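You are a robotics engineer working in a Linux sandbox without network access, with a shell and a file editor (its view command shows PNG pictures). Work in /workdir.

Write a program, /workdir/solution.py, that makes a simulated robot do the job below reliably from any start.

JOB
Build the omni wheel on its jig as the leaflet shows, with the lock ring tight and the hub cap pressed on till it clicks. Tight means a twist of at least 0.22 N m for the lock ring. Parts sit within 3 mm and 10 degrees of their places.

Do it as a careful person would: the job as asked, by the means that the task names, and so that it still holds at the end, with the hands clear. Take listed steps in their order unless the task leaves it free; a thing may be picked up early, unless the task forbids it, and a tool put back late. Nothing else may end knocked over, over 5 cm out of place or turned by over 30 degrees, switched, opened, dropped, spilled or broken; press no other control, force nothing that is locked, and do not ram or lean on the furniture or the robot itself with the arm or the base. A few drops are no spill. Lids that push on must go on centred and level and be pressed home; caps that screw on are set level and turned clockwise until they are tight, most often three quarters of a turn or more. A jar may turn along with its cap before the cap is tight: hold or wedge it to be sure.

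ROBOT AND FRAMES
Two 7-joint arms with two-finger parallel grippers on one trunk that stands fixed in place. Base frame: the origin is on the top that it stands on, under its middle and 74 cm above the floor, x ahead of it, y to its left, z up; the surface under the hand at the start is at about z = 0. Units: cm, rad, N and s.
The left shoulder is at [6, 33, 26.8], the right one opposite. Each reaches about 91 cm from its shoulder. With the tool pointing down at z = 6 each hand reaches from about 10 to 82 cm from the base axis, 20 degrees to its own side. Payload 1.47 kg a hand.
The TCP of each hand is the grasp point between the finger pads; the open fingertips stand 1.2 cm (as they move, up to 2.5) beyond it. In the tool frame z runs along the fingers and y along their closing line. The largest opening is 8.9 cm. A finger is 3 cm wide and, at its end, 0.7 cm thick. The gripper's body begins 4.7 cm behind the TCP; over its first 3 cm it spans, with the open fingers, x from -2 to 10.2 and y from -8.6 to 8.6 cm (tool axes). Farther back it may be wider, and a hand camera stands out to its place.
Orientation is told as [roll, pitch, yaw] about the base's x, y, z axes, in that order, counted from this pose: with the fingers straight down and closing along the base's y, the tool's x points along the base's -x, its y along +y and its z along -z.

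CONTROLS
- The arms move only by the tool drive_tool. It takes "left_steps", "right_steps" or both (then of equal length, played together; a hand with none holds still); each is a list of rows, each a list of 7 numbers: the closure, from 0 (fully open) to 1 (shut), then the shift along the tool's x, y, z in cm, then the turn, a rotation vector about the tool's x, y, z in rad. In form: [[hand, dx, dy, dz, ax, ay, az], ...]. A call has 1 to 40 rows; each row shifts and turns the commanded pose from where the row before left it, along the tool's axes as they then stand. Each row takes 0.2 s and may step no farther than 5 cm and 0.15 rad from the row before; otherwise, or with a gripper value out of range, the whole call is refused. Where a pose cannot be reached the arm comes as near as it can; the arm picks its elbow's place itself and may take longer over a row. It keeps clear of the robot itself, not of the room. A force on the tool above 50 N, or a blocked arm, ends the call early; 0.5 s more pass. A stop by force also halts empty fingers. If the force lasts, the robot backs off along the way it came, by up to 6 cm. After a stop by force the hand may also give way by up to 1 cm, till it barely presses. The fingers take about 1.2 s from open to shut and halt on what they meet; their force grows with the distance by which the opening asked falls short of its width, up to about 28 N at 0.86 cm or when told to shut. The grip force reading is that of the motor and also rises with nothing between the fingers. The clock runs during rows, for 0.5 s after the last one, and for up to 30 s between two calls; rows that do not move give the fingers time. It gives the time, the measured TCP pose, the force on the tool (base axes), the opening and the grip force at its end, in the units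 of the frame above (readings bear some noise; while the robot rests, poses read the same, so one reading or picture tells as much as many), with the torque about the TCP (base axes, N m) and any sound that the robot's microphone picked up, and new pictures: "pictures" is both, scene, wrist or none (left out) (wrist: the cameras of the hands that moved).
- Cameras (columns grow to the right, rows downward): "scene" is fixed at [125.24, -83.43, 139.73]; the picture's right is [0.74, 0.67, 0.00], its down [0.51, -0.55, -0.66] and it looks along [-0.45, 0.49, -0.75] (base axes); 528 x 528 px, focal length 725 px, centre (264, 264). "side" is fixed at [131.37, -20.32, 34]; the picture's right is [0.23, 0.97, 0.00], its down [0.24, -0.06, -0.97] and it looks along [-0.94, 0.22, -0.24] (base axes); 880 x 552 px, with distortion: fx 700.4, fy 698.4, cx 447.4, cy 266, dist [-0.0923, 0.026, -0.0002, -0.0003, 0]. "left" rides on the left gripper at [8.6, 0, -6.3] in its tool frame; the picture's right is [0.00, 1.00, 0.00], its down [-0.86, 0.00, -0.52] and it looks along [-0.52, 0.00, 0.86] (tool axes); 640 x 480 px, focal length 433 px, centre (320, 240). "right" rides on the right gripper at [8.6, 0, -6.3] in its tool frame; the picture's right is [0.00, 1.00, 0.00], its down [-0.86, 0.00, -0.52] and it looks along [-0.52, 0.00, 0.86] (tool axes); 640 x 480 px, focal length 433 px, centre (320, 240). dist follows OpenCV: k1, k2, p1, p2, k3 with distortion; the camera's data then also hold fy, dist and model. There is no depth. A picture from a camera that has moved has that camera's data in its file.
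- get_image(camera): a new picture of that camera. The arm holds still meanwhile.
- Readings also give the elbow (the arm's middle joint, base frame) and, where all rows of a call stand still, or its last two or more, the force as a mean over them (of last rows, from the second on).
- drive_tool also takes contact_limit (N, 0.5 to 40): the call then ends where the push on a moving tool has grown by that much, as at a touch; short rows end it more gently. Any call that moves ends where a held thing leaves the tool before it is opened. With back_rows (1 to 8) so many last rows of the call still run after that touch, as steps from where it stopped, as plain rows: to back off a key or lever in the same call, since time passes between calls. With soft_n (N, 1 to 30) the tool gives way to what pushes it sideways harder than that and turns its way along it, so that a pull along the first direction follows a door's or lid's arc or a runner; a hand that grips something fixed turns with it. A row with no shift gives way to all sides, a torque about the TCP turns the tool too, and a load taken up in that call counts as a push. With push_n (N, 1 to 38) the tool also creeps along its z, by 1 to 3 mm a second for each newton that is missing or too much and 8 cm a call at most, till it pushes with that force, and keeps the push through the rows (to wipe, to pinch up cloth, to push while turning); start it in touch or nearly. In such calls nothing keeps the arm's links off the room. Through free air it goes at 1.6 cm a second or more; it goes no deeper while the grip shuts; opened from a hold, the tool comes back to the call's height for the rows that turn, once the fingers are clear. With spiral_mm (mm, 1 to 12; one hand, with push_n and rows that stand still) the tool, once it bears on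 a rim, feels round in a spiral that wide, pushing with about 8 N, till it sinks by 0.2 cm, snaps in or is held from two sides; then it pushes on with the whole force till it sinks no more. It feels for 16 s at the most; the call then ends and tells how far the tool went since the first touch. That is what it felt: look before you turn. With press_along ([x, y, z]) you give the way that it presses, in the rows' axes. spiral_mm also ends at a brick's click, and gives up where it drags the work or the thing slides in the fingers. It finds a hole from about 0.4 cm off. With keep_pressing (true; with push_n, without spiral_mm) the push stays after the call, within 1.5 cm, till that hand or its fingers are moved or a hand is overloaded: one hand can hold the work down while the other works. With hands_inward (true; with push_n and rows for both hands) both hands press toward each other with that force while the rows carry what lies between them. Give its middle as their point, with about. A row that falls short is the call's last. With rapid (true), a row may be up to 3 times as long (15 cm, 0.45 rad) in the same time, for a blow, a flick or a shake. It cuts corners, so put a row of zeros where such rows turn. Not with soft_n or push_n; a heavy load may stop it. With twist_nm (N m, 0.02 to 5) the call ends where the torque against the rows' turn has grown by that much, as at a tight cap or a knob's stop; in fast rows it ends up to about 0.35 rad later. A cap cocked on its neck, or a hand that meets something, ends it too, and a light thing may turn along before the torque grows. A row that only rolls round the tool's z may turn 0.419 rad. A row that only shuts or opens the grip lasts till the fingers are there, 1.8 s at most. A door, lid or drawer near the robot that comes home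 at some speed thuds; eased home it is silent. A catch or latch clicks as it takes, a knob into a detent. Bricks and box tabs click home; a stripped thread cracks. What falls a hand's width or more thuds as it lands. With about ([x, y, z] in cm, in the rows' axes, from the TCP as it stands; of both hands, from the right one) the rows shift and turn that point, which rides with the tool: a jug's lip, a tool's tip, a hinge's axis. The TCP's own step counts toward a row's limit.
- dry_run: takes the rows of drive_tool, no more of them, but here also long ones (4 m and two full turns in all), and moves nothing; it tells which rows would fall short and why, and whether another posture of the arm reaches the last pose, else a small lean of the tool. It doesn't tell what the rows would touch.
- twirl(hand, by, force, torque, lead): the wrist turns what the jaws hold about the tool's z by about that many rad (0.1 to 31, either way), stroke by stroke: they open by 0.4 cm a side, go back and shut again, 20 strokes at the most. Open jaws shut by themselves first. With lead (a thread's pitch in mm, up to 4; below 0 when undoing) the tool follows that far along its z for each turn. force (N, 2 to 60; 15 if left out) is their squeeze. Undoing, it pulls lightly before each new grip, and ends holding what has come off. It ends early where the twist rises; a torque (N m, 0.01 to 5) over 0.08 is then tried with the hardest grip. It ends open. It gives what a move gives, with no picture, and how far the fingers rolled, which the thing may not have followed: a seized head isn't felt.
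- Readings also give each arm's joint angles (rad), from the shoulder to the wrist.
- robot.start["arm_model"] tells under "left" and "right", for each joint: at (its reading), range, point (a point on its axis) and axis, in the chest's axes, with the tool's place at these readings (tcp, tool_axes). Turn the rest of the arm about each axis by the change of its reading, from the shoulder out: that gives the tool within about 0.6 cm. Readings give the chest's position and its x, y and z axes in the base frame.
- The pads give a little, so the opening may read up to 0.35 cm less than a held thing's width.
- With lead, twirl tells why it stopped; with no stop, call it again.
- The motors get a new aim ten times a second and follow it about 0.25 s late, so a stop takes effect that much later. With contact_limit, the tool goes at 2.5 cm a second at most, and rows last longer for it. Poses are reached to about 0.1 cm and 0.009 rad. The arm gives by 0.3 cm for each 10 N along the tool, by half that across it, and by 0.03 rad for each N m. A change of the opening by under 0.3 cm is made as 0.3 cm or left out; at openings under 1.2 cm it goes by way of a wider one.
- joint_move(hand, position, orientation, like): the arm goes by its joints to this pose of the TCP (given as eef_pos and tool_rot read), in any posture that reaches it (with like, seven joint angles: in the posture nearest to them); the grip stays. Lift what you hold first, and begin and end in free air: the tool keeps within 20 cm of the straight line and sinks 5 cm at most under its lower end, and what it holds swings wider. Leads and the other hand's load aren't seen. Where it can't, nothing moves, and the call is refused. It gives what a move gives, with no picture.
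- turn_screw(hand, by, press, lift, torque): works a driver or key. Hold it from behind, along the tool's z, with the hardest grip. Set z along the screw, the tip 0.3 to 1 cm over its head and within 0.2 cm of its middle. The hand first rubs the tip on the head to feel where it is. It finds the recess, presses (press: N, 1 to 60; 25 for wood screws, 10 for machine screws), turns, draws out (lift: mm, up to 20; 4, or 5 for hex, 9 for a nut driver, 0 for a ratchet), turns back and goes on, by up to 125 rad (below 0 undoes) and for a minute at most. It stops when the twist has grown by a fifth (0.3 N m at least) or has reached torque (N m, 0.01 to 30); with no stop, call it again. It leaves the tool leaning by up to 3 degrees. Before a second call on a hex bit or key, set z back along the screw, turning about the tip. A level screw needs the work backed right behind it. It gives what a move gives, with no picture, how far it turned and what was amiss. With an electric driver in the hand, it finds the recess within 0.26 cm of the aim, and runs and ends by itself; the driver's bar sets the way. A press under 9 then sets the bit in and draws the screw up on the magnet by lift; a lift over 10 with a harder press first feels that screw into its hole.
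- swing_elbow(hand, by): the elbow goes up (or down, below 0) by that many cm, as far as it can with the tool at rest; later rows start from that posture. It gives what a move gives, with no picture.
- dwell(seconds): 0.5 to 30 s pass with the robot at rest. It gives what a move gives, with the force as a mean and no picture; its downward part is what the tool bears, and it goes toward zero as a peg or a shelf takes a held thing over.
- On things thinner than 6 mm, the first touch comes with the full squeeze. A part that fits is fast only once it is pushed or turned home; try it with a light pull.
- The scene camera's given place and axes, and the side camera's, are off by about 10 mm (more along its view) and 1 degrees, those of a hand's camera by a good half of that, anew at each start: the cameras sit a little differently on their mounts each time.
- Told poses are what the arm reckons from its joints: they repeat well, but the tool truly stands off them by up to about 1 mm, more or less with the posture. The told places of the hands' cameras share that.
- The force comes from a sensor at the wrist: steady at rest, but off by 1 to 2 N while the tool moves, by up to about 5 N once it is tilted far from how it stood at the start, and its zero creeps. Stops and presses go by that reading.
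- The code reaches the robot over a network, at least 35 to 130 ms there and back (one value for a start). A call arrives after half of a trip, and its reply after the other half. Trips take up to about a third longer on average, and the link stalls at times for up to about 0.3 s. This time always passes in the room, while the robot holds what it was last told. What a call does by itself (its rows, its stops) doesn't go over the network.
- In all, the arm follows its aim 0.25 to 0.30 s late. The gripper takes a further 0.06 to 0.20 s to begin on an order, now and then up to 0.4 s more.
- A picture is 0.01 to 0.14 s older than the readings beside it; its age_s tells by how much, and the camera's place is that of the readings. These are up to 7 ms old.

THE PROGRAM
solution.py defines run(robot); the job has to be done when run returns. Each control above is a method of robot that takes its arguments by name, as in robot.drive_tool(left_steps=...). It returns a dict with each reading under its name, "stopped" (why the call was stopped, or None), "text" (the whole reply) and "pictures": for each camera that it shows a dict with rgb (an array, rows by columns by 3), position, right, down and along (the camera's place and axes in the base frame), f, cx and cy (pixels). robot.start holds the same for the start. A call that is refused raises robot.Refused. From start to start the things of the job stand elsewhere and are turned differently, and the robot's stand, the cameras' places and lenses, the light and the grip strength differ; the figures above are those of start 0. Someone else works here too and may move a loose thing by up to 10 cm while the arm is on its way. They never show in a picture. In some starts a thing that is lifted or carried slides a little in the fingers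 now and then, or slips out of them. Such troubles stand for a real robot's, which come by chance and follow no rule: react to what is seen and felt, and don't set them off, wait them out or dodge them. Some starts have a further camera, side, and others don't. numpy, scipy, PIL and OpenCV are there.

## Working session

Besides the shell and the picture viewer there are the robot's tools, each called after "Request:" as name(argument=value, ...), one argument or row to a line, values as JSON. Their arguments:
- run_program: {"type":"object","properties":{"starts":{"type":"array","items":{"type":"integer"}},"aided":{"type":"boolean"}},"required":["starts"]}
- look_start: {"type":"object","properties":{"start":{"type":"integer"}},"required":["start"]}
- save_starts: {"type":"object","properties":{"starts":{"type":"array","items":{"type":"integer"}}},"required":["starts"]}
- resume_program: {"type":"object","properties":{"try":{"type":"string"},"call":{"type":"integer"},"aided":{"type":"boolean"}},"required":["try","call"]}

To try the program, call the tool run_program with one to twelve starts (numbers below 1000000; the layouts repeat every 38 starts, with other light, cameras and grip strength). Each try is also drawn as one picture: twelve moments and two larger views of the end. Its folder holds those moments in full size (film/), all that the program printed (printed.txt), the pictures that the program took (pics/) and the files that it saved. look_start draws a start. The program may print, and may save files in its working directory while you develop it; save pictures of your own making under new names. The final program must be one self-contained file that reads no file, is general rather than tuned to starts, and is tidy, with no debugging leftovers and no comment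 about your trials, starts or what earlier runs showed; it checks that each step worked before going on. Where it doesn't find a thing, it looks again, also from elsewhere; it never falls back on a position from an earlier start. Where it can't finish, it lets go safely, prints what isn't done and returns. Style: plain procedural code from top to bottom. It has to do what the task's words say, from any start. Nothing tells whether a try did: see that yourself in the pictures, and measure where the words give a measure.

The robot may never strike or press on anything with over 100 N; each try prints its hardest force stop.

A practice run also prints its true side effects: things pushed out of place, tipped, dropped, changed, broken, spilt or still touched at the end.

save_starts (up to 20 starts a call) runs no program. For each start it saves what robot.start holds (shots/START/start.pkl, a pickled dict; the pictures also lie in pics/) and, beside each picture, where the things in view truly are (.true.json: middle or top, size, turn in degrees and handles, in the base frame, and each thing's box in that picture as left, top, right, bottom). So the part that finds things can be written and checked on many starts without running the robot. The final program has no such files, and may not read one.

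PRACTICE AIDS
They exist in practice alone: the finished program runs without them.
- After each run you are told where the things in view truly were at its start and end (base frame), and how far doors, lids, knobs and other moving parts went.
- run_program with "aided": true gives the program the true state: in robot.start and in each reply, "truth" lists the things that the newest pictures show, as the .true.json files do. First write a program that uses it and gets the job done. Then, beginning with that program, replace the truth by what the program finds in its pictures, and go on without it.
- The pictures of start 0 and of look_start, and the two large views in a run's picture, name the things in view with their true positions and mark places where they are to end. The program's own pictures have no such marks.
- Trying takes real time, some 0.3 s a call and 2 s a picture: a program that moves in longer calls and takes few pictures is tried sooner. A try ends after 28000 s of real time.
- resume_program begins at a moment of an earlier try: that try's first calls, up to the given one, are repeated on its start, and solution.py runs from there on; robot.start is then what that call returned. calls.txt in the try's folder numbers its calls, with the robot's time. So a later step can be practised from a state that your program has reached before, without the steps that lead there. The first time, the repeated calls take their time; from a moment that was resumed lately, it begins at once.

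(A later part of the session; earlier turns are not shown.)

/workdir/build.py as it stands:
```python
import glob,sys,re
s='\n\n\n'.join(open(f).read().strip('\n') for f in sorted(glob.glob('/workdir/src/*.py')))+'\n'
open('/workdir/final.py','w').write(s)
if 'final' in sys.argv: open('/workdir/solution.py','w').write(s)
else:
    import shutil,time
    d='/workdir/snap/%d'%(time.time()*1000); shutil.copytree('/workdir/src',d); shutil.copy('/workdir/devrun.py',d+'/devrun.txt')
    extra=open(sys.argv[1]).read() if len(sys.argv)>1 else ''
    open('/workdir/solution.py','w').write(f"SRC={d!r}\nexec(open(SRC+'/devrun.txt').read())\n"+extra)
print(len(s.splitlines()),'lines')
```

```bash
cd /workdir; python3 build.py final; python3 wrapl.py -v; python3 lint.py; cp solution.py fallback_047.py; rm -rf src_047; cp -r src src_047; grep -n "truth\|open(\|pickle\|print(" solution.py; ls runs | sed 's/.*start//' | sort -n | uniq | tr '\n' ' '; cat src/c_vision.py | head -400
```

```text
1859 lines
unused set()
long lines 0
1746:            print(f"lock ring: {trouble}")
1825:            print(f"{kind}: {trouble}")
1839:            print(f"{kind}: it isn't home")
1853:        print(f"Stopped: {trouble}.")
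1859:    print(f"Not put on: {', '.join(due())}." if due() else "The wheel is built.")
0 1 2 3 4 5 6 7 8 9 10 11 12 13 14 15 16 17 18 19 20 21 22 23 24 25 26 27 28 29 30 31 32 33 34 35 36 37 39 41 47 49 51 52 54 56 58 61 62 63 66 67 69 74 76 83 84 91 93 97 98 103 114 116 118 119 120 124 126 133 134 136 142 148 1001 1002 1003 1004 1005 1006 1007 1008 1009 1010 1011 1012 1902 1904 1905 1914 1915 1918 1919 1920 1921 1922 1923 1924 # ---------------------------------------------------------------- pictures

MOUNT = {name: np.zeros(6) for name in ("scene", "side", *HANDS)}  # how each camera sits off its told place
EDGE = {"red": 0.04, "green": 0.04, "blue": 0.04, "yellow": 0.04, "black": 0.04, "metal": 0.02}  # faintest that counts
NARROW, WIDE = (8, 5, 3, 2.5), (12, 8, 5, 3, 2.5)  # how many pixels a fit looks round for edges, step by step


def camera(shot):
    return shot["camera"] @ nudge(MOUNT[shot["name"]])


def project(shot, points, pose=None):
    """Pixels of points given in the base frame; what is out of the lens's reach lands far outside the picture."""
    pose = camera(shot) if pose is None else pose
    local = (points - pose[:3, 3]) @ pose[:3, :3]
    xy = local[..., :2] / np.maximum(local[..., 2:], 0.5)
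    r2 = np.minimum((xy ** 2).sum(-1, keepdims=True), 1.5)
    return xy * (1 + shot["dist"][0] * r2 + shot["dist"][1] * r2 ** 2) * shot["focal"] + shot["centre"]


def distance(shot, points):
    return np.minimum(np.linalg.norm(points - shot["camera"][:3, 3], axis=-1), 254)


def sample(image, uv):
    uv = np.clip(uv, -999, 9999).astype(np.float32)
    return cv2.remap(image, uv[..., 0], uv[..., 1], cv2.INTER_LINEAR, borderValue=0)


def paint(mask, uv, value=1.0):
    corners = np.round(np.clip(uv, -4000, 4000) * 8).astype(np.int32)
    cv2.fillConvexPoly(mask, cv2.convexHull(corners), value, shift=3)


def tint(shot, colour):
    """How much each pixel looks like this colour, judged against the light grey table."""
    if colour not in shot:
        rgb = shot["rgb"].astype(np.float32)
        some = rgb[::4, ::4].reshape(-1, 3) + 1
        pale = some[some.min(1) / some.max(1) >= np.percentile(some.min(1) / some.max(1), 40)]
        pale = pale[pale.sum(1) >= 0.6 * np.percentile(pale.sum(1), 90)]
        shot["smooth"] = cv2.GaussianBlur(rgb, (0, 0), 0.7) / np.median(pale, 0)
        r, g, b = np.moveaxis(shot["smooth"], 2, 0)
        grey = 0.3 * r + 0.5 * g + 0.2 * b
        shot["red"] = (r - np.maximum(g, b)) / (r + 0.15)
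        shot["green"] = (g - np.maximum(r, b)) / (g + 0.15)
        shot["blue"] = (b - np.maximum(r, 0.8 * g)) / (b + 0.15)
        shot["yellow"] = (np.minimum(r, 1.2 * g) - b) / (np.minimum(r, 1.2 * g) + 0.15)
        shot["black"] = -np.log(grey + 0.25)
        shot["metal"] = grey
    return shot[colour]


def outline(shot, kind, pose, screens=()):
    """Points on the part's visible edges (in its own frame) and the outward normals there (in the picture).

    Screens are convex things that hide what lies lower than their top.
    """
    eye = camera(shot)
    layered = kind in ("jig", "hub")
    tops, body = np.full(shot["depth"].shape, -9, np.float32), np.zeros_like(shot["depth"])
    for screen in sorted(screens, key=lambda screen: screen[:, 2].max()):
        paint(tops, project(shot, screen, eye), float(screen[:, 2].max()))
    nearest_first = SHAPES[kind][::1 if (eye[:3, 3] - pose[:3, 3]) @ pose[:3, 2] > 0 else -1]
    flat = [project(shot, apply(pose, piece), eye) for piece in nearest_first]
    if not layered:
        for uv in flat:
            paint(body, uv)
    points, normals = [], []
    for piece, uv in zip(nearest_first, flat):
        a = cv2.convexHull(uv.astype(np.float32), returnPoints=False).ravel()
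        b = np.roll(a, -1)
        length = np.linalg.norm(uv[b] - uv[a], axis=1) + 1e-9
        ends = np.cumsum(length)
        at = np.arange(1.0, ends[-1], max(3.0, ends[-1] / 200))
        i = np.searchsorted(ends, at)
        t = 1 - ((ends[i] - at) / length[i])[:, None]
        here = uv[a[i]] + t * (uv[b[i]] - uv[a[i]])
        out = ((uv[b] - uv[a]) / length[:, None])[i] @ [[0, -1], [1, 0]]
        out *= np.sign(((here - uv[a].mean(0)) * out).sum(1))[:, None]
        if len(at):
            across = here[:, None] + out[:, None] * np.array([-3, 0, 2, 3.5])[:, None]
            spots = piece[a[i]] + t * (piece[b[i]] - piece[a[i]])
            seen = sample(tops, across).max(1) < apply(pose, spots)[:, 2] + 0.1
            seen &= sample(shot["depth"], across).min(1) > distance(shot, apply(pose, spots))
            seen &= sample(body, across)[:, 0 if layered else 2:].max(1) == 0
            points.append(spots[seen])
            normals.append(out[seen])
        if layered:
            paint(body, uv)
    return np.vstack(points + [np.zeros((0, 3))]), np.vstack(normals + [np.zeros((0, 2))])


def edges(shot, kind, pose, span, screens=()):
    """For each outline point: where the picture's edge lies within span pixels of it, and whether there is one."""
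    points, normals = outline(shot, kind, pose, screens)
    if len(points) == 0:
        return points, normals, np.zeros((0, 2)), np.zeros(0, bool)
    here = project(shot, apply(pose, points))
    steps = np.arange(-span - 1, span + 1.1, 0.5)
    line = here[:, None] + normals[:, None] * steps[:, None]
    along = (normals @ [[0, 1], [-1, 0]])[:, None]
    image = tint(shot, COLOUR[kind])
    profile = sum(sample(image, line + k * along) for k in (-1, 0, 1)) / 3
    slope = profile[:, :-2] - profile[:, 2:]
    if kind in ("jig", "hub"):
        slope = np.abs(slope)
    slope[sample(shot["depth"], line[:, 1:-1]) < distance(shot, apply(pose, points))[:, None]] = 0
    peak = (slope[:, 1:-1] >= slope[:, :-2]) & (slope[:, 1:-1] >= slope[:, 2:])
    k = np.argmax(peak * slope[:, 1:-1] * np.exp(-(steps[2:-2] / span) ** 2), 1) + 1
    found = peak.any(1) & (slope[np.arange(len(k)), k] > EDGE[COLOUR[kind]])
    if COLOUR[kind] not in ("black", "metal"):
        found &= np.maximum.accumulate(profile, 1)[np.arange(len(k)), k] > 0.03
        profile = sum(sample(shot["smooth"], line + k * along) for k in (-1, 0, 1))
        slope = np.linalg.norm(profile[:, :-2] - profile[:, 2:], axis=2)
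        k = np.argmax(slope[:, 1:-1] * np.exp(-((np.arange(1, slope.shape[1] - 1) - k[:, None]) / 5) ** 2), 1) + 1
    low, top, high = (slope[np.arange(len(k)), k + d] for d in (-1, 0, 1))
    fine = np.clip((high - low) / np.maximum(2 * (2 * top - low - high), 1e-6), -0.5, 0.5)
    return points, normals, here + normals * (steps[k + 1] + 0.5 * fine)[:, None], found


def freedom(kind, shift_by=0.0, lift_by=0.0, tilt_by=0.0, turn_by=0.0):
    """Slack for a fit, without the turns that the part's shape doesn't show."""
    return [shift_by, shift_by, lift_by, tilt_by * (kind != "roller"), tilt_by, turn_by * (PERIOD[kind] > 0)]


def fit(shots, kind, pose, slack, screens=(), spans=NARROW, mount=False, about=None):
    """Lays the part's outline on the pictures' edges. Gives the pose and the share of the outline that agrees.

    slack is how far the pose may be off in each of six freedoms, told in its own frame or in the frame about.
    With mount, the way that the camera sits on its mount is fitted too.
    """
    name = shots[0]["name"]
    about = pose if about is None else about
    within = np.linalg.inv(about) @ pose
    scale = np.r_[slack, np.array([0.6, 0.6, 0.6, 0.02, 0.02, 0.02]) * mount]
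    free = np.flatnonzero(scale)
    value, mounts = np.zeros(12), dict(MOUNT)
    for span in spans:
        seen = [edges(shot, kind, about @ nudge(value) @ within, span, screens) for shot in shots]
        found = np.concatenate([s[3] for s in seen])
        if found.sum() < 12:
            return pose, 0.0

        def misses(v):
            at = about @ nudge(v) @ within
            eyes = [shot["camera"] @ nudge(mounts[shot["name"]] + v[6:]) for shot in shots]
            return np.concatenate([((project(shot, apply(at, p), eye) - target) * n).sum(1)
                                   for shot, eye, (p, n, target, _) in zip(shots, eyes, seen)])

        miss = misses(value)
        jacobian = np.stack([(misses(value + 1e-4 * np.eye(12)[i]) - miss) / 1e-4 for i in free], 1) * scale[free]
        step = np.zeros(len(free))
        for _ in range(6):
            weight = found / (1 + ((miss + jacobian @ step) / (0.25 * span)) ** 2)
            step = -np.linalg.solve(jacobian.T * weight @ jacobian + np.eye(len(free)),
                                    jacobian.T * weight @ miss + value[free] / scale[free])
        value[free] += step * scale[free]
        MOUNT[name] = mounts[name] + value[6:]
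    tolerance = 2.0 if kind == "lock ring" else 1.2  # in pixels; the ring's rim is fluted
    return about @ nudge(value) @ within, float(np.mean(found & (np.abs(misses(value)) < tolerance)))


def fit_round(shots, kind, pose, slack, screens, spans):
    """Like fit, but the hub, which is nearly round, is tried at several turns."""
    turns = np.arange(-3, 3) * SIXTH / 6 if kind == "hub" else [0.0]
    found = [fit(shots, kind, pose @ shift(yaw=turn), slack, screens, spans) for turn in turns]
    return max(found, key=lambda item: item[1])


def snap(shot, kind, pose, reach, turn, screens=()):
    """The pose within this reach and turn at which the part's outline covers the most edges."""
    image = cv2.GaussianBlur(tint(shot, COLOUR[kind]), (0, 0), 1.2)
    slopes = [cv2.Sobel(image, cv2.CV_32F, *d, scale=1 / 8) for d in ((1, 0), (0, 1))]
    steps = np.arange(-reach, reach + 1e-6, 0.1)
    moves = np.stack(np.meshgrid(steps, steps, [0.0]), -1).reshape(-1, 3)
    best = (-1.0, pose)
    for angle in np.arange(-turn, turn + 1e-6, 0.04):
        at = pose @ shift(yaw=angle)
        points, normals = (x[::2] for x in outline(shot, kind, at, screens))
        if len(points) < 10:
            continue
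        uv = project(shot, apply(at, points) + moves[:, None])
        slope = -(sample(slopes[0], uv) * normals[:, 0] + sample(slopes[1], uv) * normals[:, 1])
        slope = np.abs(slope) if kind in ("jig", "hub") else slope
        score = np.clip(slope / EDGE[COLOUR[kind]], 0, 1.5).mean(1)
        if score.max() > best[0]:
            best = (score.max(), shift(*moves[score.argmax()]) @ at)
    return best[1]


def glitter(grey, size):
    """Bare metal has the table's grey, and shows only by how the light changes over it."""
    grey = cv2.GaussianBlur(grey, (0, 0), 0.14 * size)
    return np.clip(cv2.morphologyEx(grey, cv2.MORPH_GRADIENT, np.ones((size, size))) / (grey + 0.3) / 0.12 - 0.7, 0, 1)


def near(marks, least, size):
    """The surroundings of those marks that are at least so many pixels wide."""
    return cv2.dilate(cv2.erode(marks.astype(np.float32), np.ones((least, least))), np.ones((size, size)))


def stain(shot, colour):
    """Which pixels are of this colour, from 0 to 1; "ink" is any colour or black."""
    key, hues = colour + " stain", ("red", "green", "blue", "yellow")
    if key not in shot:
        if colour == "ink":
            value = np.max([stain(shot, c) for c in (*hues, "black")], 0)
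        elif colour == "black":
            value = np.minimum((0.5 - tint(shot, "metal")) / 0.12,
                               (0.3 - np.max([tint(shot, c) for c in hues], 0)) / 0.1)
        elif colour == "wood":
            value = np.maximum(tint(shot, "yellow"), tint(shot, "green")) / 0.1 - 2
        else:
            value = (tint(shot, colour) - (0.45 if colour == "yellow" else 0.15)) / 0.1
        shot[key] = np.clip(value, 0, 1).astype(np.float32)
    return shot[key]


def visible(shot, points, screens=()):
    """1 for the points that are in the picture and neither behind the robot nor in line with a screen, else 0."""
    depth = shot["depth"].copy()
    eye = camera(shot)
    for screen in screens:
        if ((screen - eye[:3, 3]) @ eye[:3, 2]).max() > 1:
            paint(depth, project(shot, screen, eye), 0)
    return (sample(depth, project(shot, points, eye)) > distance(shot, points)).astype(np.float32)


def spot(shot, kind, middle, reach, screens=()):
    """Where on the table within reach of the middle the picture shows the part, as a list of (score, pose)."""
    corners, radius = corners_of(kind), radius_of(kind)
    cell = 0.2 + 0.03 * radius
    steps = np.arange(-reach - 12, reach + 12, cell)
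    level = middle[2, 3] + {"jig": 0.8, "hub": 1.8, "roller": 0.0}.get(kind, 0.7 * corners[:, 2].max())
    ground = np.stack(np.meshgrid(steps + middle[0, 3], steps + middle[1, 3], [level]), -1)[:, :, 0]
    uv = project(shot, ground)
    seen = visible(shot, ground, screens) * (camera(shot)[2, 3] > 0.3 * distance(shot, ground))
    if kind == "hub":
        grey = sample(tint(shot, "metal"), uv)
        ink = np.max([sample(stain(shot, c), uv) for c in ("red", "green", "blue", "yellow")] + [grey < 0.3], 0)
        marks = glitter(grey, 5) * (1 - near(ink, 3, 9)) * seen
        clutter = np.maximum(glitter(grey, 5) * seen, 0.3 * (1 - seen))
    else:
        marks = clutter = sample(stain(shot, COLOUR[kind]), uv) * seen
    half = int((max(radius, corners[:, 2].max()) + 3) / cell)
    slant = camera(shot)[:2, 2] / max(-camera(shot)[2, 2], 0.6)
    gap = 0.5 + 0.15 * np.ptp(corners[:, 2])
    best, turns = np.zeros(seen.shape), np.zeros(seen.shape)
    for yaw in np.arange(0, PERIOD[kind], 0.1) if radius > 5 else [0.0]:
        inside = np.zeros((2 * half + 1,) * 2, np.uint8)
        for piece in SHAPES[kind]:
            points = apply(shift(z=middle[2, 3] - level, yaw=yaw), piece)
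            paint(inside, (points[:, :2] + points[:, 2:] * slant) / cell + half)
        far = cv2.distanceTransform(1 - inside, cv2.DIST_L2, 5) * cell
        outside = (far > gap) & (far < gap + 1.2)
        inside, outside = ((area / area.sum()).astype(np.float32) for area in (inside, outside))
        part, part_seen = (cv2.filter2D(image, -1, inside) for image in (marks, seen))
        rim, rim_seen = (cv2.filter2D(image, -1, outside) for image in (clutter, seen))
        score = (part / np.maximum(part_seen, 0.6) - rim / np.maximum(rim_seen, 0.3)) * np.minimum(1, 2 * rim_seen)
        turns[score > best] = yaw
        best = np.maximum(best, score)
    best[np.hypot(*np.meshgrid(steps, steps)) > reach] = 0
    peaks = (best == cv2.dilate(best, np.ones((15, 15)))) & (best > 0.2)
    found = [(best[j, i], shift(*ground[j, i, :2], middle[2, 3], turns[j, i])) for j, i in np.argwhere(peaks)]
    return sorted(found, key=lambda item: -item[0])[:12]


def silhouette(shot, bodies):
    mask = np.zeros(shot["depth"].shape, np.float32)
    for body in bodies:
        if ((body - camera(shot)[:3, 3]) @ camera(shot)[:3, 2]).max() > 1:
            paint(mask, project(shot, body))
    return mask


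def signs(shot, kind, alike, covers):
    """How much each pixel speaks for the part being there (1) or against it (-1).

    What is alike may be taken for the part, and what covers may hide it; neither speaks against it.
    """
    if kind == "hub":
        black = silhouette(shot, [apply(BUILT["jig"][1], SHAPES["jig"][-1])])
        ink = np.max([stain(shot, "ink"), stain(shot, "wood"), black], 0)
        plain = 1 - near(ink, 9, 25)
        marks = np.maximum(glitter(tint(shot, "metal"), 13) * plain, near(black, 5, 1) * (1 - stain(shot, "black")))
        against = (1 - marks) * np.maximum(plain, near(np.maximum(stain(shot, "ink"), stain(shot, "wood")), 9, 9))
    else:
        marks = stain(shot, COLOUR[kind])
        against = (1 - marks) * (1 - silhouette(shot, covers))
    return (marks - against) * (1 - silhouette(shot, alike)) * (shot["depth"] == 255)


def hunt(shots, votes, kind, point, lean):
    """The pose near the point, leaning by about so much, at which the part lies best on its signs: (score, pose)."""
    inward = np.vstack([piece.mean(0) - piece for piece in SHAPES[kind]])
    inner = DICE.permutation(corners_of(kind) + 0.15 * inward / np.linalg.norm(inward, axis=1)[:, None])[:120]
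    size = np.linalg.norm(inner, axis=1).max()

    def merit(points, blur):
        blurred = [cv2.GaussianBlur(vote, (0, 0), blur) for vote in votes]
        return sum(sample(vote, project(shot, points)) for shot, vote in zip(shots, blurred)).mean(1)

    reach = 0.55 * distance(shots[0], np.array(point))
    cloud = DICE.uniform((-reach, -reach, 0), (reach, reach, 10), (32000, 1, 3)) + np.multiply(point, (1, 1, 0))
    cloud = cloud[np.argsort(-merit(cloud, 3))[:400 if "plate" in kind else 80], 0]
    tilts = Rotation.from_rotvec(DICE.normal(0, lean, (30000, 3)) * [1, 1, 0]).as_matrix()
    turns = tilts @ spin(2, DICE.uniform(0, np.pi, 30000))
    origins = DICE.choice(cloud, 30000) - np.einsum("nij,nj->ni", turns, DICE.choice(inner, 30000))
    for scatter in 0.8 ** np.arange(12):
        points = inner[:int(40 / scatter)] @ np.swapaxes(turns, 1, 2) + origins[:, None]
        score = merit(points, 1 + 6 * scatter) + np.minimum(points[..., 2].min(1) + scatter, 0)
        best = np.argsort(-score)[:int(30 + 400 * scatter)]
        found = (score[best[0]] / len(shots), frame(origins[best[0]], turns[best[0]]))
        some = np.resize(best, 4000)
        noise = DICE.normal(0, scatter, (4000, 6)) * (np.arange(4000) >= len(best))[:, None]
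        origins = origins[some] + 0.4 * noise[:, :3]
        turns = Rotation.from_rotvec(0.6 * noise[:, 3:] / size).as_matrix() @ turns[some]
    return found


def polish(shots, kind, pose, screens):
    """Fits a rough pose in all freedoms, again and again from new attitudes. Gives the best pose and its share."""
    middle = shift(*0.8 * middle_of(kind))
    best = (pose, 0.0)
    slack = freedom(kind, 0.7, 0.7, 0.3, 0.3)
    rounds = {"hub": (60, 20, 10), "hub cap": (20, 10, 0)}.get(kind, (0, 0, 10))
    for scatter in np.r_[0.0, np.repeat([2.0, 0.4, 0.12], rounds)]:
        about = (pose if scatter > 1 else best[0]) @ middle @ nudge(DICE.normal(0, 1, 6) * np.repeat([0.2, scatter], 3))
        found = fit(shots, kind, about @ np.linalg.inv(middle), slack, screens, WIDE, about=about)
        if found[1] > best[1] and lowest(kind, found[0]) > -0.5:
            best = found
    return best


def search(shots, kind, point, alike, covers):
    """The pose of a part that lies anyhow near the point (None if there is none), and how much of its outline shows."""
    votes = [signs(shot, kind, alike, covers) for shot in shots]
    leans, least = ((0.3,), 0.03) if "plate" in kind else ((0.2, 1.3), 0.15)
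    rough = [hunt(shots, votes, kind, point, lean) for lean in leans]
    found = [polish(shots, kind, pose, covers) for score, pose in rough if score > max(least, 0.5 * rough[-1][0])]
    return max(found, key=lambda item: item[1], default=(None, 0.0))


def bore_shows(shots, cap):
    """Whether the pictures show the cap's dark bore at its open end rather than at its dome."""
    votes = 0.0
    for shot in shots:
        facing = (cap[:3, 3] - camera(shot)[:3, 3]) @ cap[:3, 2] / distance(shot, cap[:3, 3])
        circles = np.array([apply(cap, turned([(r, 1.35 * (facing < 0))])) for r in (0.3, 1.05)])
        inner, outer = sample(tint(shot, "metal"), project(shot, circles)).mean(1)
        votes += facing * (0.75 - inner / (outer + 0.01))
    return votes > 0


def spot_leaflet(shot):
    """Where the picture shows the leaflet's print best, as (score, pose)."""
    eye = camera(shot)

    def grid(*axes):
        return np.stack(np.meshgrid(*axes), -1).reshape(-1, 3)

    def best_of(places, blur, count):
        turn, foot = spin(2, places[:, 2]), places * [1, 1, 0]
        middle = foot + turn @ apply(LEAFLET_FACE, (0, 15, 0))
        sight = eye[:3, 3] - middle
        facing = (sight * (turn @ LEAFLET_FACE[:3, 2])).sum(1) > 0.15 * np.linalg.norm(sight, axis=1)
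        ahead = -sight @ eye[:3, 2] > 0.5 * np.linalg.norm(sight, axis=1)
        some = np.flatnonzero(facing & ahead)
        sums = np.zeros((2, 2, len(places)))
        for colour, marks in LEAFLET_PRINT.items():
            image = cv2.GaussianBlur(stain(shot, "ink" if colour == "blank" else colour), (0, 0), blur)
            marks = apply(LEAFLET_FACE, np.c_[marks, np.zeros(len(marks))])
            for first in range(0, len(some), 20000):
                i = some[first:first + 20000]
                points = marks @ np.swapaxes(turn[i], 1, 2) + foot[i, None]
                clear = visible(shot, points)
                inked = sample(image, project(shot, points, eye)) * clear
                sums[int(colour == "blank")][:, i] += [inked.sum(1), clear.sum(1)]
        score = sums[0, 0] / (sums[0, 1] + 4) - (sums[1, 0] + 0.3) / (sums[1, 1] + 2)
        return score.max(), places[np.argsort(-score)[:count]]

    blur = 4.0 if shot["name"] in HANDS else 2.0
    anywhere = grid(np.arange(-20, 105, 1.5), np.arange(-90, 90, 1.5), np.arange(0, 2 * np.pi, 0.1))
    _, rough = best_of(anywhere, 1.6 * blur, 20)
    steps = grid(np.arange(-1.2, 1.3, 0.3), np.arange(-1.2, 1.3, 0.3), np.arange(-0.08, 0.09, 0.02))
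    score, [(x, y, yaw)] = best_of((rough[:, None] + steps).reshape(-1, 3), blur, 1)
    return score, shift(x, y, 0, yaw)
```

Request:
run_program(
  starts=[2014,2015,2017,2020,2021,2022,2023,2024,2025,2026,2027,2030],
  aided=false,
)

```text
start 2014: the program ran to its end; ended at 684 s after 463 calls; force stops 0; side effects: none; picture: runs/048_start2014/film.png
truly, at the start (base frame, cm): wheel hub middle [41.3, -13.4, 2.8], turned 65.0 degrees; grooved plate middle [24.0, -11.8, 0.5], turned -27.0 degrees; cover plate middle [18.3, 11.4, 0.7], turned -5.0 degrees; roller middle [66.2, 2.9, 2.4], turned -87.0 degrees; roller middle [74.2, 3.2, 2.4], turned 93.0 degrees; roller middle [65.9, 7.9, 2.4], turned -87.0 degrees; roller middle [73.9, 8.2, 2.4], turned 93.0 degrees; roller middle [65.7, 12.9, 2.4], turned -87.0 degrees; roller middle [73.7, 13.3, 2.4], turned -87.0 degrees; lock ring middle [32.8, 3.6, 0.6], turned 109.0 degrees; hub cap middle [71.5, -20.3, 0.8], turned -43.0 degrees; wheel leaflet middle [59.8, 34.2, 13.3], turned 0.0 degrees; roller board middle [69.9, 8.0, 0.7], turned 3.0 degrees
truly, at the end (base frame, cm): wheel hub middle [50.0, 6.5, 5.3], turned 56.0 degrees; grooved plate middle [50.0, 6.5, 4.1], turned -63.0 degrees; cover plate middle [50.0, 6.5, 5.3], turned -62.0 degrees; roller middle [52.4, 1.9, 4.3], turned -63.0 degrees; roller middle [47.7, 11.1, 4.3], turned 117.0 degrees; roller middle [55.2, 6.3, 4.3], turned 177.0 degrees; roller middle [44.8, 6.8, 4.3], turned -4.0 degrees; roller middle [52.8, 10.9, 4.3], turned -123.0 degrees; roller middle [47.1, 2.1, 4.3], turned -123.0 degrees; lock ring middle [50.0, 6.5, 6.5], turned 72.0 degrees; hub cap middle [50.0, 6.5, 8.2], turned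 -13.0 degrees; roller board middle [69.9, 8.1, 0.7], turned 3.0 degrees; wheel leaflet middle [59.8, 34.2, 13.3], turned 0.0 degrees
grooved plate: it is not where it seemed to be
The wheel is built.

start 2015: the program ran to its end; ended at 827 s after 500 calls; force stops 0; side effects: none; picture: runs/048_start2015/film.png
truly, at the start (base frame, cm): wheel hub middle [31.8, 14.8, 2.8], turned -154.0 degrees; grooved plate middle [-9.3, 18.3, 0.5], turned -15.0 degrees; cover plate middle [18.6, 27.4, 0.7], turned 134.0 degrees; roller middle [33.3, -25.7, 2.4], turned -112.0 degrees; roller middle [40.7, -28.7, 2.4], turned 68.0 degrees; roller middle [35.1, -21.0, 2.4], turned -112.0 degrees; roller middle [42.5, -24.1, 2.4], turned 68.0 degrees; roller middle [37.0, -16.4, 2.4], turned -112.0 degrees; roller middle [44.4, -19.3, 2.4], turned -112.0 degrees; lock ring middle [49.2, -1.3, 0.6], turned 31.0 degrees; hub cap middle [11.5, 5.8, 0.8], turned -99.0 degrees; wheel leaflet middle [51.6, 21.3, 13.3], turned -44.0 degrees; roller board middle [38.8, -22.6, 0.7], turned -22.0 degrees
truly, at the end (base frame, cm): wheel hub middle [25.8, 4.6, 5.3], turned -170.0 degrees; grooved plate middle [25.8, 4.6, 4.1], turned -110.0 degrees; cover plate middle [25.8, 4.6, 5.3], turned 130.0 degrees; roller middle [24.0, -0.3, 4.3], turned 70.0 degrees; roller middle [20.8, 3.7, 4.3], turned 10.0 degrees; roller middle [27.7, 9.5, 4.3], turned -110.0 degrees; roller middle [22.5, 8.6, 4.3], turned 130.0 degrees; roller middle [29.2, 0.6, 4.3], turned 130.0 degrees; roller middle [30.9, 5.4, 4.3], turned 10.0 degrees; lock ring middle [25.8, 4.6, 6.5], turned 44.0 degrees; hub cap middle [25.8, 4.6, 8.2], turned -70.0 degrees; wheel leaflet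 middle [51.6, 21.3, 13.3], turned -44.0 degrees; roller board middle [38.8, -22.6, 0.7], turned -22.0 degrees
grooved plate: joint_move was refused: it found no way there; nothing moved
cover plate: it has been moved
The wheel is built.

start 2017: the program ran to its end; ended at 776 s after 505 calls; force stops 0; side effects: none; picture: runs/048_start2017/film.png
truly, at the start (base frame, cm): wheel hub middle [52.2, 8.0, 2.8], turned -104.0 degrees; grooved plate middle [85.9, 13.8, 0.5], turned 125.0 degrees; cover plate middle [81.7, -8.1, 0.7], turned 17.0 degrees; roller middle [37.7, 13.3, 2.4], turned 93.0 degrees; roller middle [29.7, 13.0, 2.4], turned -87.0 degrees; roller middle [37.9, 8.3, 2.4], turned 93.0 degrees; roller middle [29.9, 8.0, 2.4], turned -87.0 degrees; roller middle [38.1, 3.3, 2.4], turned 93.0 degrees; roller middle [30.1, 3.0, 2.4], turned 93.0 degrees; lock ring middle [23.3, -9.7, 0.6], turned 40.0 degrees; hub cap middle [63.4, -12.7, 0.8], turned -66.0 degrees; roller board middle [33.9, 8.2, 0.7], turned -177.0 degrees; wheel leaflet middle [42.0, -35.1, 13.3], turned 177.0 degrees
truly, at the end (base frame, cm): wheel hub middle [50.0, -6.5, 5.3], turned -125.0 degrees; grooved plate middle [50.0, -6.6, 4.1], turned -6.0 degrees; cover plate middle [50.0, -6.5, 5.3], turned 54.0 degrees; roller middle [53.0, -2.3, 4.3], turned 54.0 degrees; roller middle [52.1, -11.4, 4.3], turned 114.0 degrees; roller middle [47.9, -1.8, 4.3], turned 114.0 degrees; roller middle [55.2, -7.1, 4.3], turned 174.0 degrees; roller middle [46.9, -10.8, 4.3], turned 54.0 degrees; roller middle [44.8, -6.0, 4.3], turned -6.0 degrees; lock ring middle [50.0, -6.5, 6.5], turned 40.0 degrees; hub cap middle [50.0, -6.5, 8.2], turned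 -68.0 degrees; roller board middle [33.9, 8.0, 0.7], turned -178.0 degrees; wheel leaflet middle [42.0, -35.1, 13.3], turned 177.0 degrees
The wheel is built.

start 2020: the program ran to its end; ended at 792 s after 505 calls; force stops 0; side effects: none; picture: runs/048_start2020/film.png
truly, at the start (base frame, cm): wheel hub middle [18.8, -10.2, 2.8], turned 81.0 degrees; grooved plate middle [10.3, 13.9, 0.5], turned 111.0 degrees; cover plate middle [32.0, 3.1, 0.7], turned -66.0 degrees; roller middle [15.6, -42.9, 2.4], turned -168.0 degrees; roller middle [17.2, -50.7, 2.4], turned 12.0 degrees; roller middle [20.5, -41.8, 2.4], turned -168.0 degrees; roller middle [22.1, -49.7, 2.4], turned 12.0 degrees; roller middle [25.4, -40.8, 2.4], turned -168.0 degrees; roller middle [27.0, -48.7, 2.4], turned -168.0 degrees; lock ring middle [28.6, -30.9, 0.6], turned -22.0 degrees; hub cap middle [16.8, -24.1, 0.8], turned -113.0 degrees; wheel leaflet middle [54.7, -16.1, 13.3], turned -89.0 degrees; roller board middle [21.3, -45.8, 0.7], turned -78.0 degrees
truly, at the end (base frame, cm): wheel hub middle [26.5, -15.0, 5.3], turned 86.0 degrees; grooved plate middle [26.5, -15.0, 4.2], turned 23.0 degrees; cover plate middle [26.5, -15.0, 5.3], turned -96.0 degrees; roller middle [21.8, -17.0, 4.3], turned -157.0 degrees; roller middle [30.6, -18.0, 4.3], turned 143.0 degrees; roller middle [31.3, -12.9, 4.3], turned -158.0 degrees; roller middle [25.9, -20.1, 4.3], turned -97.0 degrees; roller middle [22.3, -11.9, 4.3], turned 142.0 degrees; roller middle [27.1, -9.8, 4.3], turned 82.0 degrees; lock ring middle [26.5, -15.0, 6.5], turned -39.0 degrees; hub cap middle [26.5, -15.0, 8.2], turned -97.0 degrees; wheel leaflet middle [54.7, -16.1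, 13.3], turned -89.0 degrees; roller board middle [21.2, -45.8, 0.7], turned -78.0 degrees
grooved plate: it has been moved
roller: it is not where it seemed to be
roller: it is not where it seemed to be
The wheel is built.

start 2021: the program ran to its end; ended at 742 s after 470 calls; force stops 0; side effects: none; picture: runs/048_start2021/film.png
truly, at the start (base frame, cm): wheel hub middle [28.2, -14.7, 2.8], turned 44.0 degrees; grooved plate middle [36.8, 10.7, 0.5], turned -68.0 degrees; cover plate middle [55.3, 27.6, 0.7], turned -130.0 degrees; roller middle [29.8, -29.2, 2.4], turned 159.0 degrees; roller middle [26.8, -36.6, 2.4], turned -21.0 degrees; roller middle [34.4, -31.0, 2.4], turned 159.0 degrees; roller middle [31.4, -38.5, 2.4], turned -21.0 degrees; roller middle [39.1, -32.9, 2.4], turned 159.0 degrees; roller middle [36.2, -40.3, 2.4], turned 159.0 degrees; lock ring middle [50.0, -24.4, 0.6], turned 150.0 degrees; hub cap middle [38.0, -18.5, 0.8], turned 60.0 degrees; wheel leaflet middle [68.8, -5.7, 13.3], turned -85.0 degrees; roller board middle [32.9, -34.8, 0.7], turned -111.0 degrees
truly, at the end (base frame, cm): wheel hub middle [41.5, -5.0, 5.3], turned 85.0 degrees; grooved plate middle [41.5, -5.0, 4.2], turned -95.0 degrees; cover plate middle [41.5, -5.0, 5.3], turned -155.0 degrees; roller middle [45.8, -8.1, 4.3], turned 144.0 degrees; roller middle [41.0, -10.2, 4.3], turned -96.0 degrees; roller middle [37.3, -2.0, 4.3], turned 144.0 degrees; roller middle [42.0, 0.2, 4.3], turned -95.0 degrees; roller middle [36.8, -7.2, 4.3], turned 24.0 degrees; roller middle [46.3, -2.9, 4.3], turned 25.0 degrees; lock ring middle [41.5, -5.0, 6.5], turned 156.0 degrees; hub cap middle [41.5, -5.0, 8.2],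 turned 74.0 degrees; wheel leaflet middle [68.8, -5.7, 13.3], turned -85.0 degrees; roller board middle [32.9, -34.7, 0.7], turned -111.0 degrees
The wheel is built.

start 2022: the program ran to its end; ended at 645 s after 457 calls; force stops 0; side effects: none; picture: runs/048_start2022/film.png
truly, at the start (base frame, cm): wheel hub middle [73.9, 3.5, 2.8], turned 101.0 degrees; grooved plate middle [53.8, 15.7, 0.5], turned 68.0 degrees; cover plate middle [86.2, -6.5, 0.7], turned -156.0 degrees; roller middle [28.9, -5.5, 2.4], turned 128.0 degrees; roller middle [22.5, -10.4, 2.4], turned -52.0 degrees; roller middle [32.0, -9.4, 2.4], turned 128.0 degrees; roller middle [25.6, -14.3, 2.4], turned -52.0 degrees; roller middle [35.0, -13.4, 2.4], turned 128.0 degrees; roller middle [28.8, -18.3, 2.4], turned 128.0 degrees; lock ring middle [27.5, 15.6, 0.6], turned -124.0 degrees; hub cap middle [71.7, -6.3, 0.8], turned -167.0 degrees; roller board middle [28.8, -11.9, 0.7], turned -142.0 degrees; wheel leaflet middle [55.6, -35.8, 13.3], turned -180.0 degrees
truly, at the end (base frame, cm): wheel hub middle [60.0, -6.5, 5.3], turned 120.0 degrees; grooved plate middle [60.0, -6.6, 4.2], turned 60.0 degrees; cover plate middle [90.2, -10.2, 0.7], turned -156.0 degrees; roller middle [62.6, -11.1, 4.3], turned 119.0 degrees; roller middle [57.5, -11.2, 4.3], turned 60.0 degrees; roller middle [65.2, -6.7, 4.3], turned 0.0 degrees; roller middle [57.4, -2.1, 4.3], turned -60.0 degrees; roller middle [62.7, -2.1, 4.3], turned 60.0 degrees; roller middle [54.9, -6.6, 4.3], turned 180.0 degrees; lock ring middle [27.5, 15.6, 0.6], turned -124.0 degrees; hub cap middle [71.7, -6.3, 0.8], turned -167.0 degrees; wheel leaflet middle [55.6, -35.8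, 13.3], turned -180.0 degrees; roller board middle [28.9, -12.0, 0.7], turned -142.0 degrees
cover plate: it has been moved
cover plate: no hand reaches it
cover plate: no hand reaches it
cover plate: no hand reaches it
Stopped: the cover plate could not be put on.
Not put on: cover plate, lock ring, hub cap.

start 2023: the program ran to its end; ended at 512 s after 335 calls; force stops 0; side effects: none; picture: runs/048_start2023/film.png
truly, at the start (base frame, cm): wheel hub middle [24.3, -30.6, 2.8], turned 152.0 degrees; grooved plate middle [1.4, 14.5, 0.5], turned -104.0 degrees; cover plate middle [29.0, 0.6, 0.7], turned -153.0 degrees; roller middle [20.1, -40.9, 2.4], turned -178.0 degrees; roller middle [20.3, -48.9, 2.4], turned 2.0 degrees; roller middle [25.1, -40.7, 2.4], turned -178.0 degrees; roller middle [25.3, -48.7, 2.4], turned 2.0 degrees; roller middle [30.1, -40.5, 2.4], turned -178.0 degrees; roller middle [30.4, -48.5, 2.4], turned -178.0 degrees; lock ring middle [10.3, -21.5, 0.6], turned -13.0 degrees; hub cap middle [37.4, -32.7, 0.8], turned -145.0 degrees; wheel leaflet middle [52.7, -28.3, 13.3], turned -93.0 degrees; roller board middle [25.2, -44.7, 0.7], turned -88.0 degrees
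truly, at the end (base frame, cm): wheel hub middle [26.5, -15.0, 5.3], turned 152.0 degrees; grooved plate middle [26.7, -21.9, 2.3], turned 30.0 degrees; cover plate middle [29.0, 0.6, 0.7], turned -153.0 degrees; roller middle [20.1, -40.9, 2.4], turned -178.0 degrees; roller middle [20.3, -48.9, 2.4], turned 2.0 degrees; roller middle [25.1, -40.7, 2.4], turned -178.0 degrees; roller middle [25.3, -48.7, 2.4], turned 2.0 degrees; roller middle [30.1, -40.5, 2.4], turned -178.0 degrees; roller middle [30.4, -48.5, 2.4], turned -178.0 degrees; lock ring middle [10.3, -21.5, 0.6], turned -13.0 degrees; hub cap middle [37.4, -32.7, 0.8], turned -145.0 degrees; roller board middle [25.2, -44.7, 0.7], turned -88.0 degrees; wheel leaflet middle [52.7, -28.3, 13.3], turned -93.0 degrees
grooved plate: it slipped out of the fingers
grooved plate: it is not where it seemed to be
grooved plate: it is not where it seemed to be
grooved plate: it is not where it seemed to be
Stopped: the grooved plate could not be put on.
Not put on: grooved plate, roller, cover plate, lock ring, hub cap.

start 2024: the program ran to its end; ended at 994 s after 555 calls; force stops 0; side effects: none; picture: runs/048_start2024/film.png
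truly, at the start (base frame, cm): wheel hub middle [10.4, -10.3, 2.8], turned 113.0 degrees; grooved plate middle [15.3, 6.7, 0.5], turned -4.0 degrees; cover plate middle [40.4, 2.5, 0.7], turned 3.0 degrees; roller middle [20.6, -43.0, 2.4], turned -180.0 degrees; roller middle [20.6, -51.0, 2.4], turned 0.0 degrees; roller middle [25.6, -43.0, 2.4], turned -180.0 degrees; roller middle [25.6, -51.0, 2.4], turned 0.0 degrees; roller middle [30.6, -43.0, 2.4], turned -180.0 degrees; roller middle [30.7, -51.0, 2.4], turned -180.0 degrees; lock ring middle [32.8, -33.4, 0.6], turned 67.0 degrees; hub cap middle [10.5, -52.7, 0.8], turned 21.0 degrees; wheel leaflet middle [49.2, -30.2, 13.3], turned -92.0 degrees; roller board middle [25.6, -47.0, 0.7], turned -90.0 degrees
truly, at the end (base frame, cm): wheel hub middle [21.5, -25.0, 5.3], turned 145.0 degrees; grooved plate middle [21.5, -25.0, 4.1], turned 24.0 degrees; cover plate middle [21.5, -25.0, 5.3], turned 24.0 degrees; roller middle [22.1, -19.8, 4.3], turned -96.0 degrees; roller middle [17.3, -21.9, 4.3], turned -37.0 degrees; roller middle [20.9, -30.2, 4.3], turned -95.0 degrees; roller middle [16.6, -27.1, 4.3], turned 24.0 degrees; roller middle [26.2, -22.9, 4.3], turned 24.0 degrees; roller middle [25.7, -28.1, 4.3], turned 144.0 degrees; lock ring middle [21.5, -25.0, 6.5], turned 131.0 degrees; hub cap middle [21.5, -25.0, 8.2], turned 140.0 degrees; wheel leaflet middle [49.2, -30.2, 13.3], turned -92.0 degrees; roller board middle [25.6, -47.0, 0.7], turned -90.0 degrees
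hub: it has been moved
hub: no hand reaches it
hub: no hand reaches it
hub: no hand reaches it
The wheel is built.

start 2025: the program ran to its end; ended at 768 s after 474 calls; force stops 0; side effects: none; picture: runs/048_start2025/film.png
truly, at the start (base frame, cm): wheel hub middle [20.1, -33.0, 2.8], turned -158.0 degrees; grooved plate middle [29.0, 8.1, 0.5], turned 78.0 degrees; cover plate middle [20.8, -14.3, 0.7], turned -64.0 degrees; roller middle [21.7, -45.7, 2.4], turned 180.0 degrees; roller middle [21.6, -53.7, 2.4], turned 0.0 degrees; roller middle [26.7, -45.8, 2.4], turned 180.0 degrees; roller middle [26.6, -53.8, 2.4], turned 0.0 degrees; roller middle [31.7, -45.8, 2.4], turned 180.0 degrees; roller middle [31.7, -53.8, 2.4], turned 180.0 degrees; lock ring middle [28.2, -35.3, 0.6], turned -127.0 degrees; hub cap middle [42.8, -47.0, 0.8], turned 72.0 degrees; wheel leaflet middle [64.6, -31.7, 13.3], turned -86.0 degrees
truly, at the end (base frame, cm): wheel hub middle [36.5, -25.0, 5.3], turned -95.0 degrees; grooved plate middle [36.5, -25.0, 4.2], turned 84.0 degrees; cover plate middle [36.5, -25.0, 5.3], turned -36.0 degrees; roller middle [40.7, -28.1, 4.3], turned -37.0 degrees; roller middle [35.9, -30.2, 4.3], turned 84.0 degrees; roller middle [41.2, -22.9, 4.3], turned 24.0 degrees; roller middle [37.1, -19.9, 4.3], turned 84.0 degrees; roller middle [32.3, -22.0, 4.3], turned 144.0 degrees; roller middle [31.7, -27.1, 4.3], turned -156.0 degrees; lock ring middle [36.5, -25.0, 6.5], turned -151.0 degrees; hub cap middle [36.5, -25.0, 8.2], turned 101.0 degrees; wheel leaflet middle [64.6, -31.7, 13.3], turned -86.0 degrees; roller board middle [26.5, -49.8, 0.7], turned -91.0 degrees
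The wheel is built.

start 2026: the program ran to its end; ended at 941 s after 563 calls; force stops 0; side effects: none; picture: runs/048_start2026/film.png
truly, at the start (base frame, cm): wheel hub middle [21.2, -20.8, 2.8], turned -5.0 degrees; grooved plate middle [36.2, 20.9, 0.5], turned -98.0 degrees; cover plate middle [27.8, -2.1, 0.7], turned -72.0 degrees; roller middle [27.7, -35.8, 2.4], turned 163.0 degrees; roller middle [25.3, -43.4, 2.4], turned -17.0 degrees; roller middle [32.5, -37.2, 2.4], turned 163.0 degrees; roller middle [30.1, -44.8, 2.4], turned -17.0 degrees; roller middle [37.3, -38.6, 2.4], turned 163.0 degrees; roller middle [35.0, -46.3, 2.4], turned 163.0 degrees; lock ring middle [7.6, -46.9, 0.6], turned 46.0 degrees; hub cap middle [46.3, -29.5, 0.8], turned -67.0 degrees; wheel leaflet middle [60.8, -23.7, 13.3], turned -89.0 degrees; roller board middle [31.3, -41.0, 0.7], turned -107.0 degrees
truly, at the end (base frame, cm): wheel hub middle [31.5, -20.0, 5.3], turned 25.0 degrees; grooved plate middle [31.5, -20.0, 4.2], turned -155.0 degrees; cover plate middle [31.5, -20.0, 5.3], turned -95.0 degrees; roller middle [26.8, -22.2, 4.3], turned -154.0 degrees; roller middle [36.2, -17.8, 4.3], turned -155.0 degrees; roller middle [32.0, -14.8, 4.3], turned 85.0 degrees; roller middle [31.1, -25.2, 4.3], turned -95.0 degrees; roller middle [35.8, -23.0, 4.3], turned -35.0 degrees; roller middle [27.2, -17.0, 4.3], turned -35.0 degrees; lock ring middle [31.5, -20.0, 6.5], turned -170.0 degrees; hub cap middle [31.5, -20.0, 8.2], turned -52.0 degrees; roller board middle [31.3, -41.0, 0.7], turned -106.0 degrees; wheel leaflet middle [60.8, -23.7, 13.3], turned -89.0 degrees
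grooved plate: no free way for the right arm
grooved plate: no free way for the right arm
grooved plate: no free way for the right arm
grooved plate: no free way for the left arm
The wheel is built.

start 2027: the program ran to its end; ended at 795 s after 480 calls; force stops 0; side effects: none; picture: runs/048_start2027/film.png
truly, at the start (base frame, cm): wheel hub middle [28.6, 14.5, 2.8], turned -74.0 degrees; grooved plate middle [0.5, 17.2, 0.5], turned 30.0 degrees; cover plate middle [27.9, 32.4, 0.7], turned -48.0 degrees; roller middle [50.9, -29.3, 2.4], turned -104.0 degrees; roller middle [58.6, -31.4, 2.4], turned 76.0 degrees; roller middle [52.2, -24.5, 2.4], turned -104.0 degrees; roller middle [59.9, -26.5, 2.4], turned 76.0 degrees; roller middle [53.4, -19.6, 2.4], turned -104.0 degrees; roller middle [61.2, -21.6, 2.4], turned -104.0 degrees; lock ring middle [28.1, -34.5, 0.6], turned 7.0 degrees; hub cap middle [43.9, 1.9, 0.8], turned -40.0 degrees; wheel leaflet middle [57.1, 10.8, 13.3], turned -43.0 degrees; roller board middle [56.0, -25.5, 0.7], turned -14.0 degrees
truly, at the end (base frame, cm): wheel hub middle [32.9, -2.5, 5.3], turned 130.0 degrees; grooved plate middle [32.9, -2.5, 4.2], turned -50.0 degrees; cover plate middle [32.9, -2.5, 5.3], turned 130.0 degrees; roller middle [29.6, 1.5, 4.3], turned 131.0 degrees; roller middle [31.1, -7.3, 4.3], turned -109.0 degrees; roller middle [38.1, -1.6, 4.3], turned 10.0 degrees; roller middle [27.8, -3.4, 4.3], turned -170.0 degrees; roller middle [34.7, 2.4, 4.3], turned 70.0 degrees; roller middle [36.2, -6.5, 4.3], turned -50.0 degrees; lock ring middle [32.9, -2.5, 6.5], turned -20.0 degrees; hub cap middle [32.9, -2.5, 8.2], turned -72.0 degrees; wheel leaflet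 middle [57.1, 10.8, 13.3], turned -43.0 degrees; roller board middle [56.0, -25.5, 0.7], turned -15.0 degrees
cover plate: it has been moved
cover plate: no free way for the left arm
lock ring: no free way for the left arm
The wheel is built.

start 2030: the program ran to its end; ended at 859 s after 526 calls; force stops 0; side effects: none; picture: runs/048_start2030/film.png
truly, at the start (base frame, cm): wheel hub middle [43.4, 19.0, 2.8], turned 68.0 degrees; grooved plate middle [68.7, 0.5, 0.5], turned -127.0 degrees; cover plate middle [85.3, -11.2, 0.7], turned 88.0 degrees; roller middle [17.9, -3.4, 2.4], turned 123.0 degrees; roller middle [11.1, -7.6, 2.4], turned -57.0 degrees; roller middle [20.6, -7.6, 2.4], turned 123.0 degrees; roller middle [13.8, -11.8, 2.4], turned -57.0 degrees; roller middle [23.3, -11.8, 2.4], turned 123.0 degrees; roller middle [16.6, -16.1, 2.4], turned 123.0 degrees; lock ring middle [60.8, -18.7, 0.6], turned -38.0 degrees; hub cap middle [42.4, -19.5, 0.8], turned -157.0 degrees; wheel leaflet middle [49.5, -35.8, 13.3], turned 178.0 degrees; roller board middle [17.2, -9.7, 0.7], turned -147.0 degrees
truly, at the end (base frame, cm): wheel hub middle [50.0, -6.5, 5.3], turned 55.0 degrees; grooved plate middle [50.0, -6.5, 4.2], turned -125.0 degrees; cover plate middle [50.0, -6.5, 5.3], turned 115.0 degrees; roller middle [44.8, -6.1, 4.3], turned -4.0 degrees; roller middle [53.0, -2.2, 4.3], turned 55.0 degrees; roller middle [52.2, -11.2, 4.3], turned -64.0 degrees; roller middle [47.8, -1.8, 4.3], turned 116.0 degrees; roller middle [47.1, -10.8, 4.3], turned 56.0 degrees; roller middle [55.2, -6.9, 4.3], turned -6.0 degrees; lock ring middle [50.0, -6.5, 6.5], turned -44.0 degrees; hub cap middle [50.0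, -6.5, 8.2], turned -142.0 degrees; wheel leaflet middle [49.5, -35.8, 13.3], turned 178.0 degrees; roller board middle [17.2, -9.7, 0.7], turned -147.0 degrees
hub: it has been moved
The wheel is built.
```

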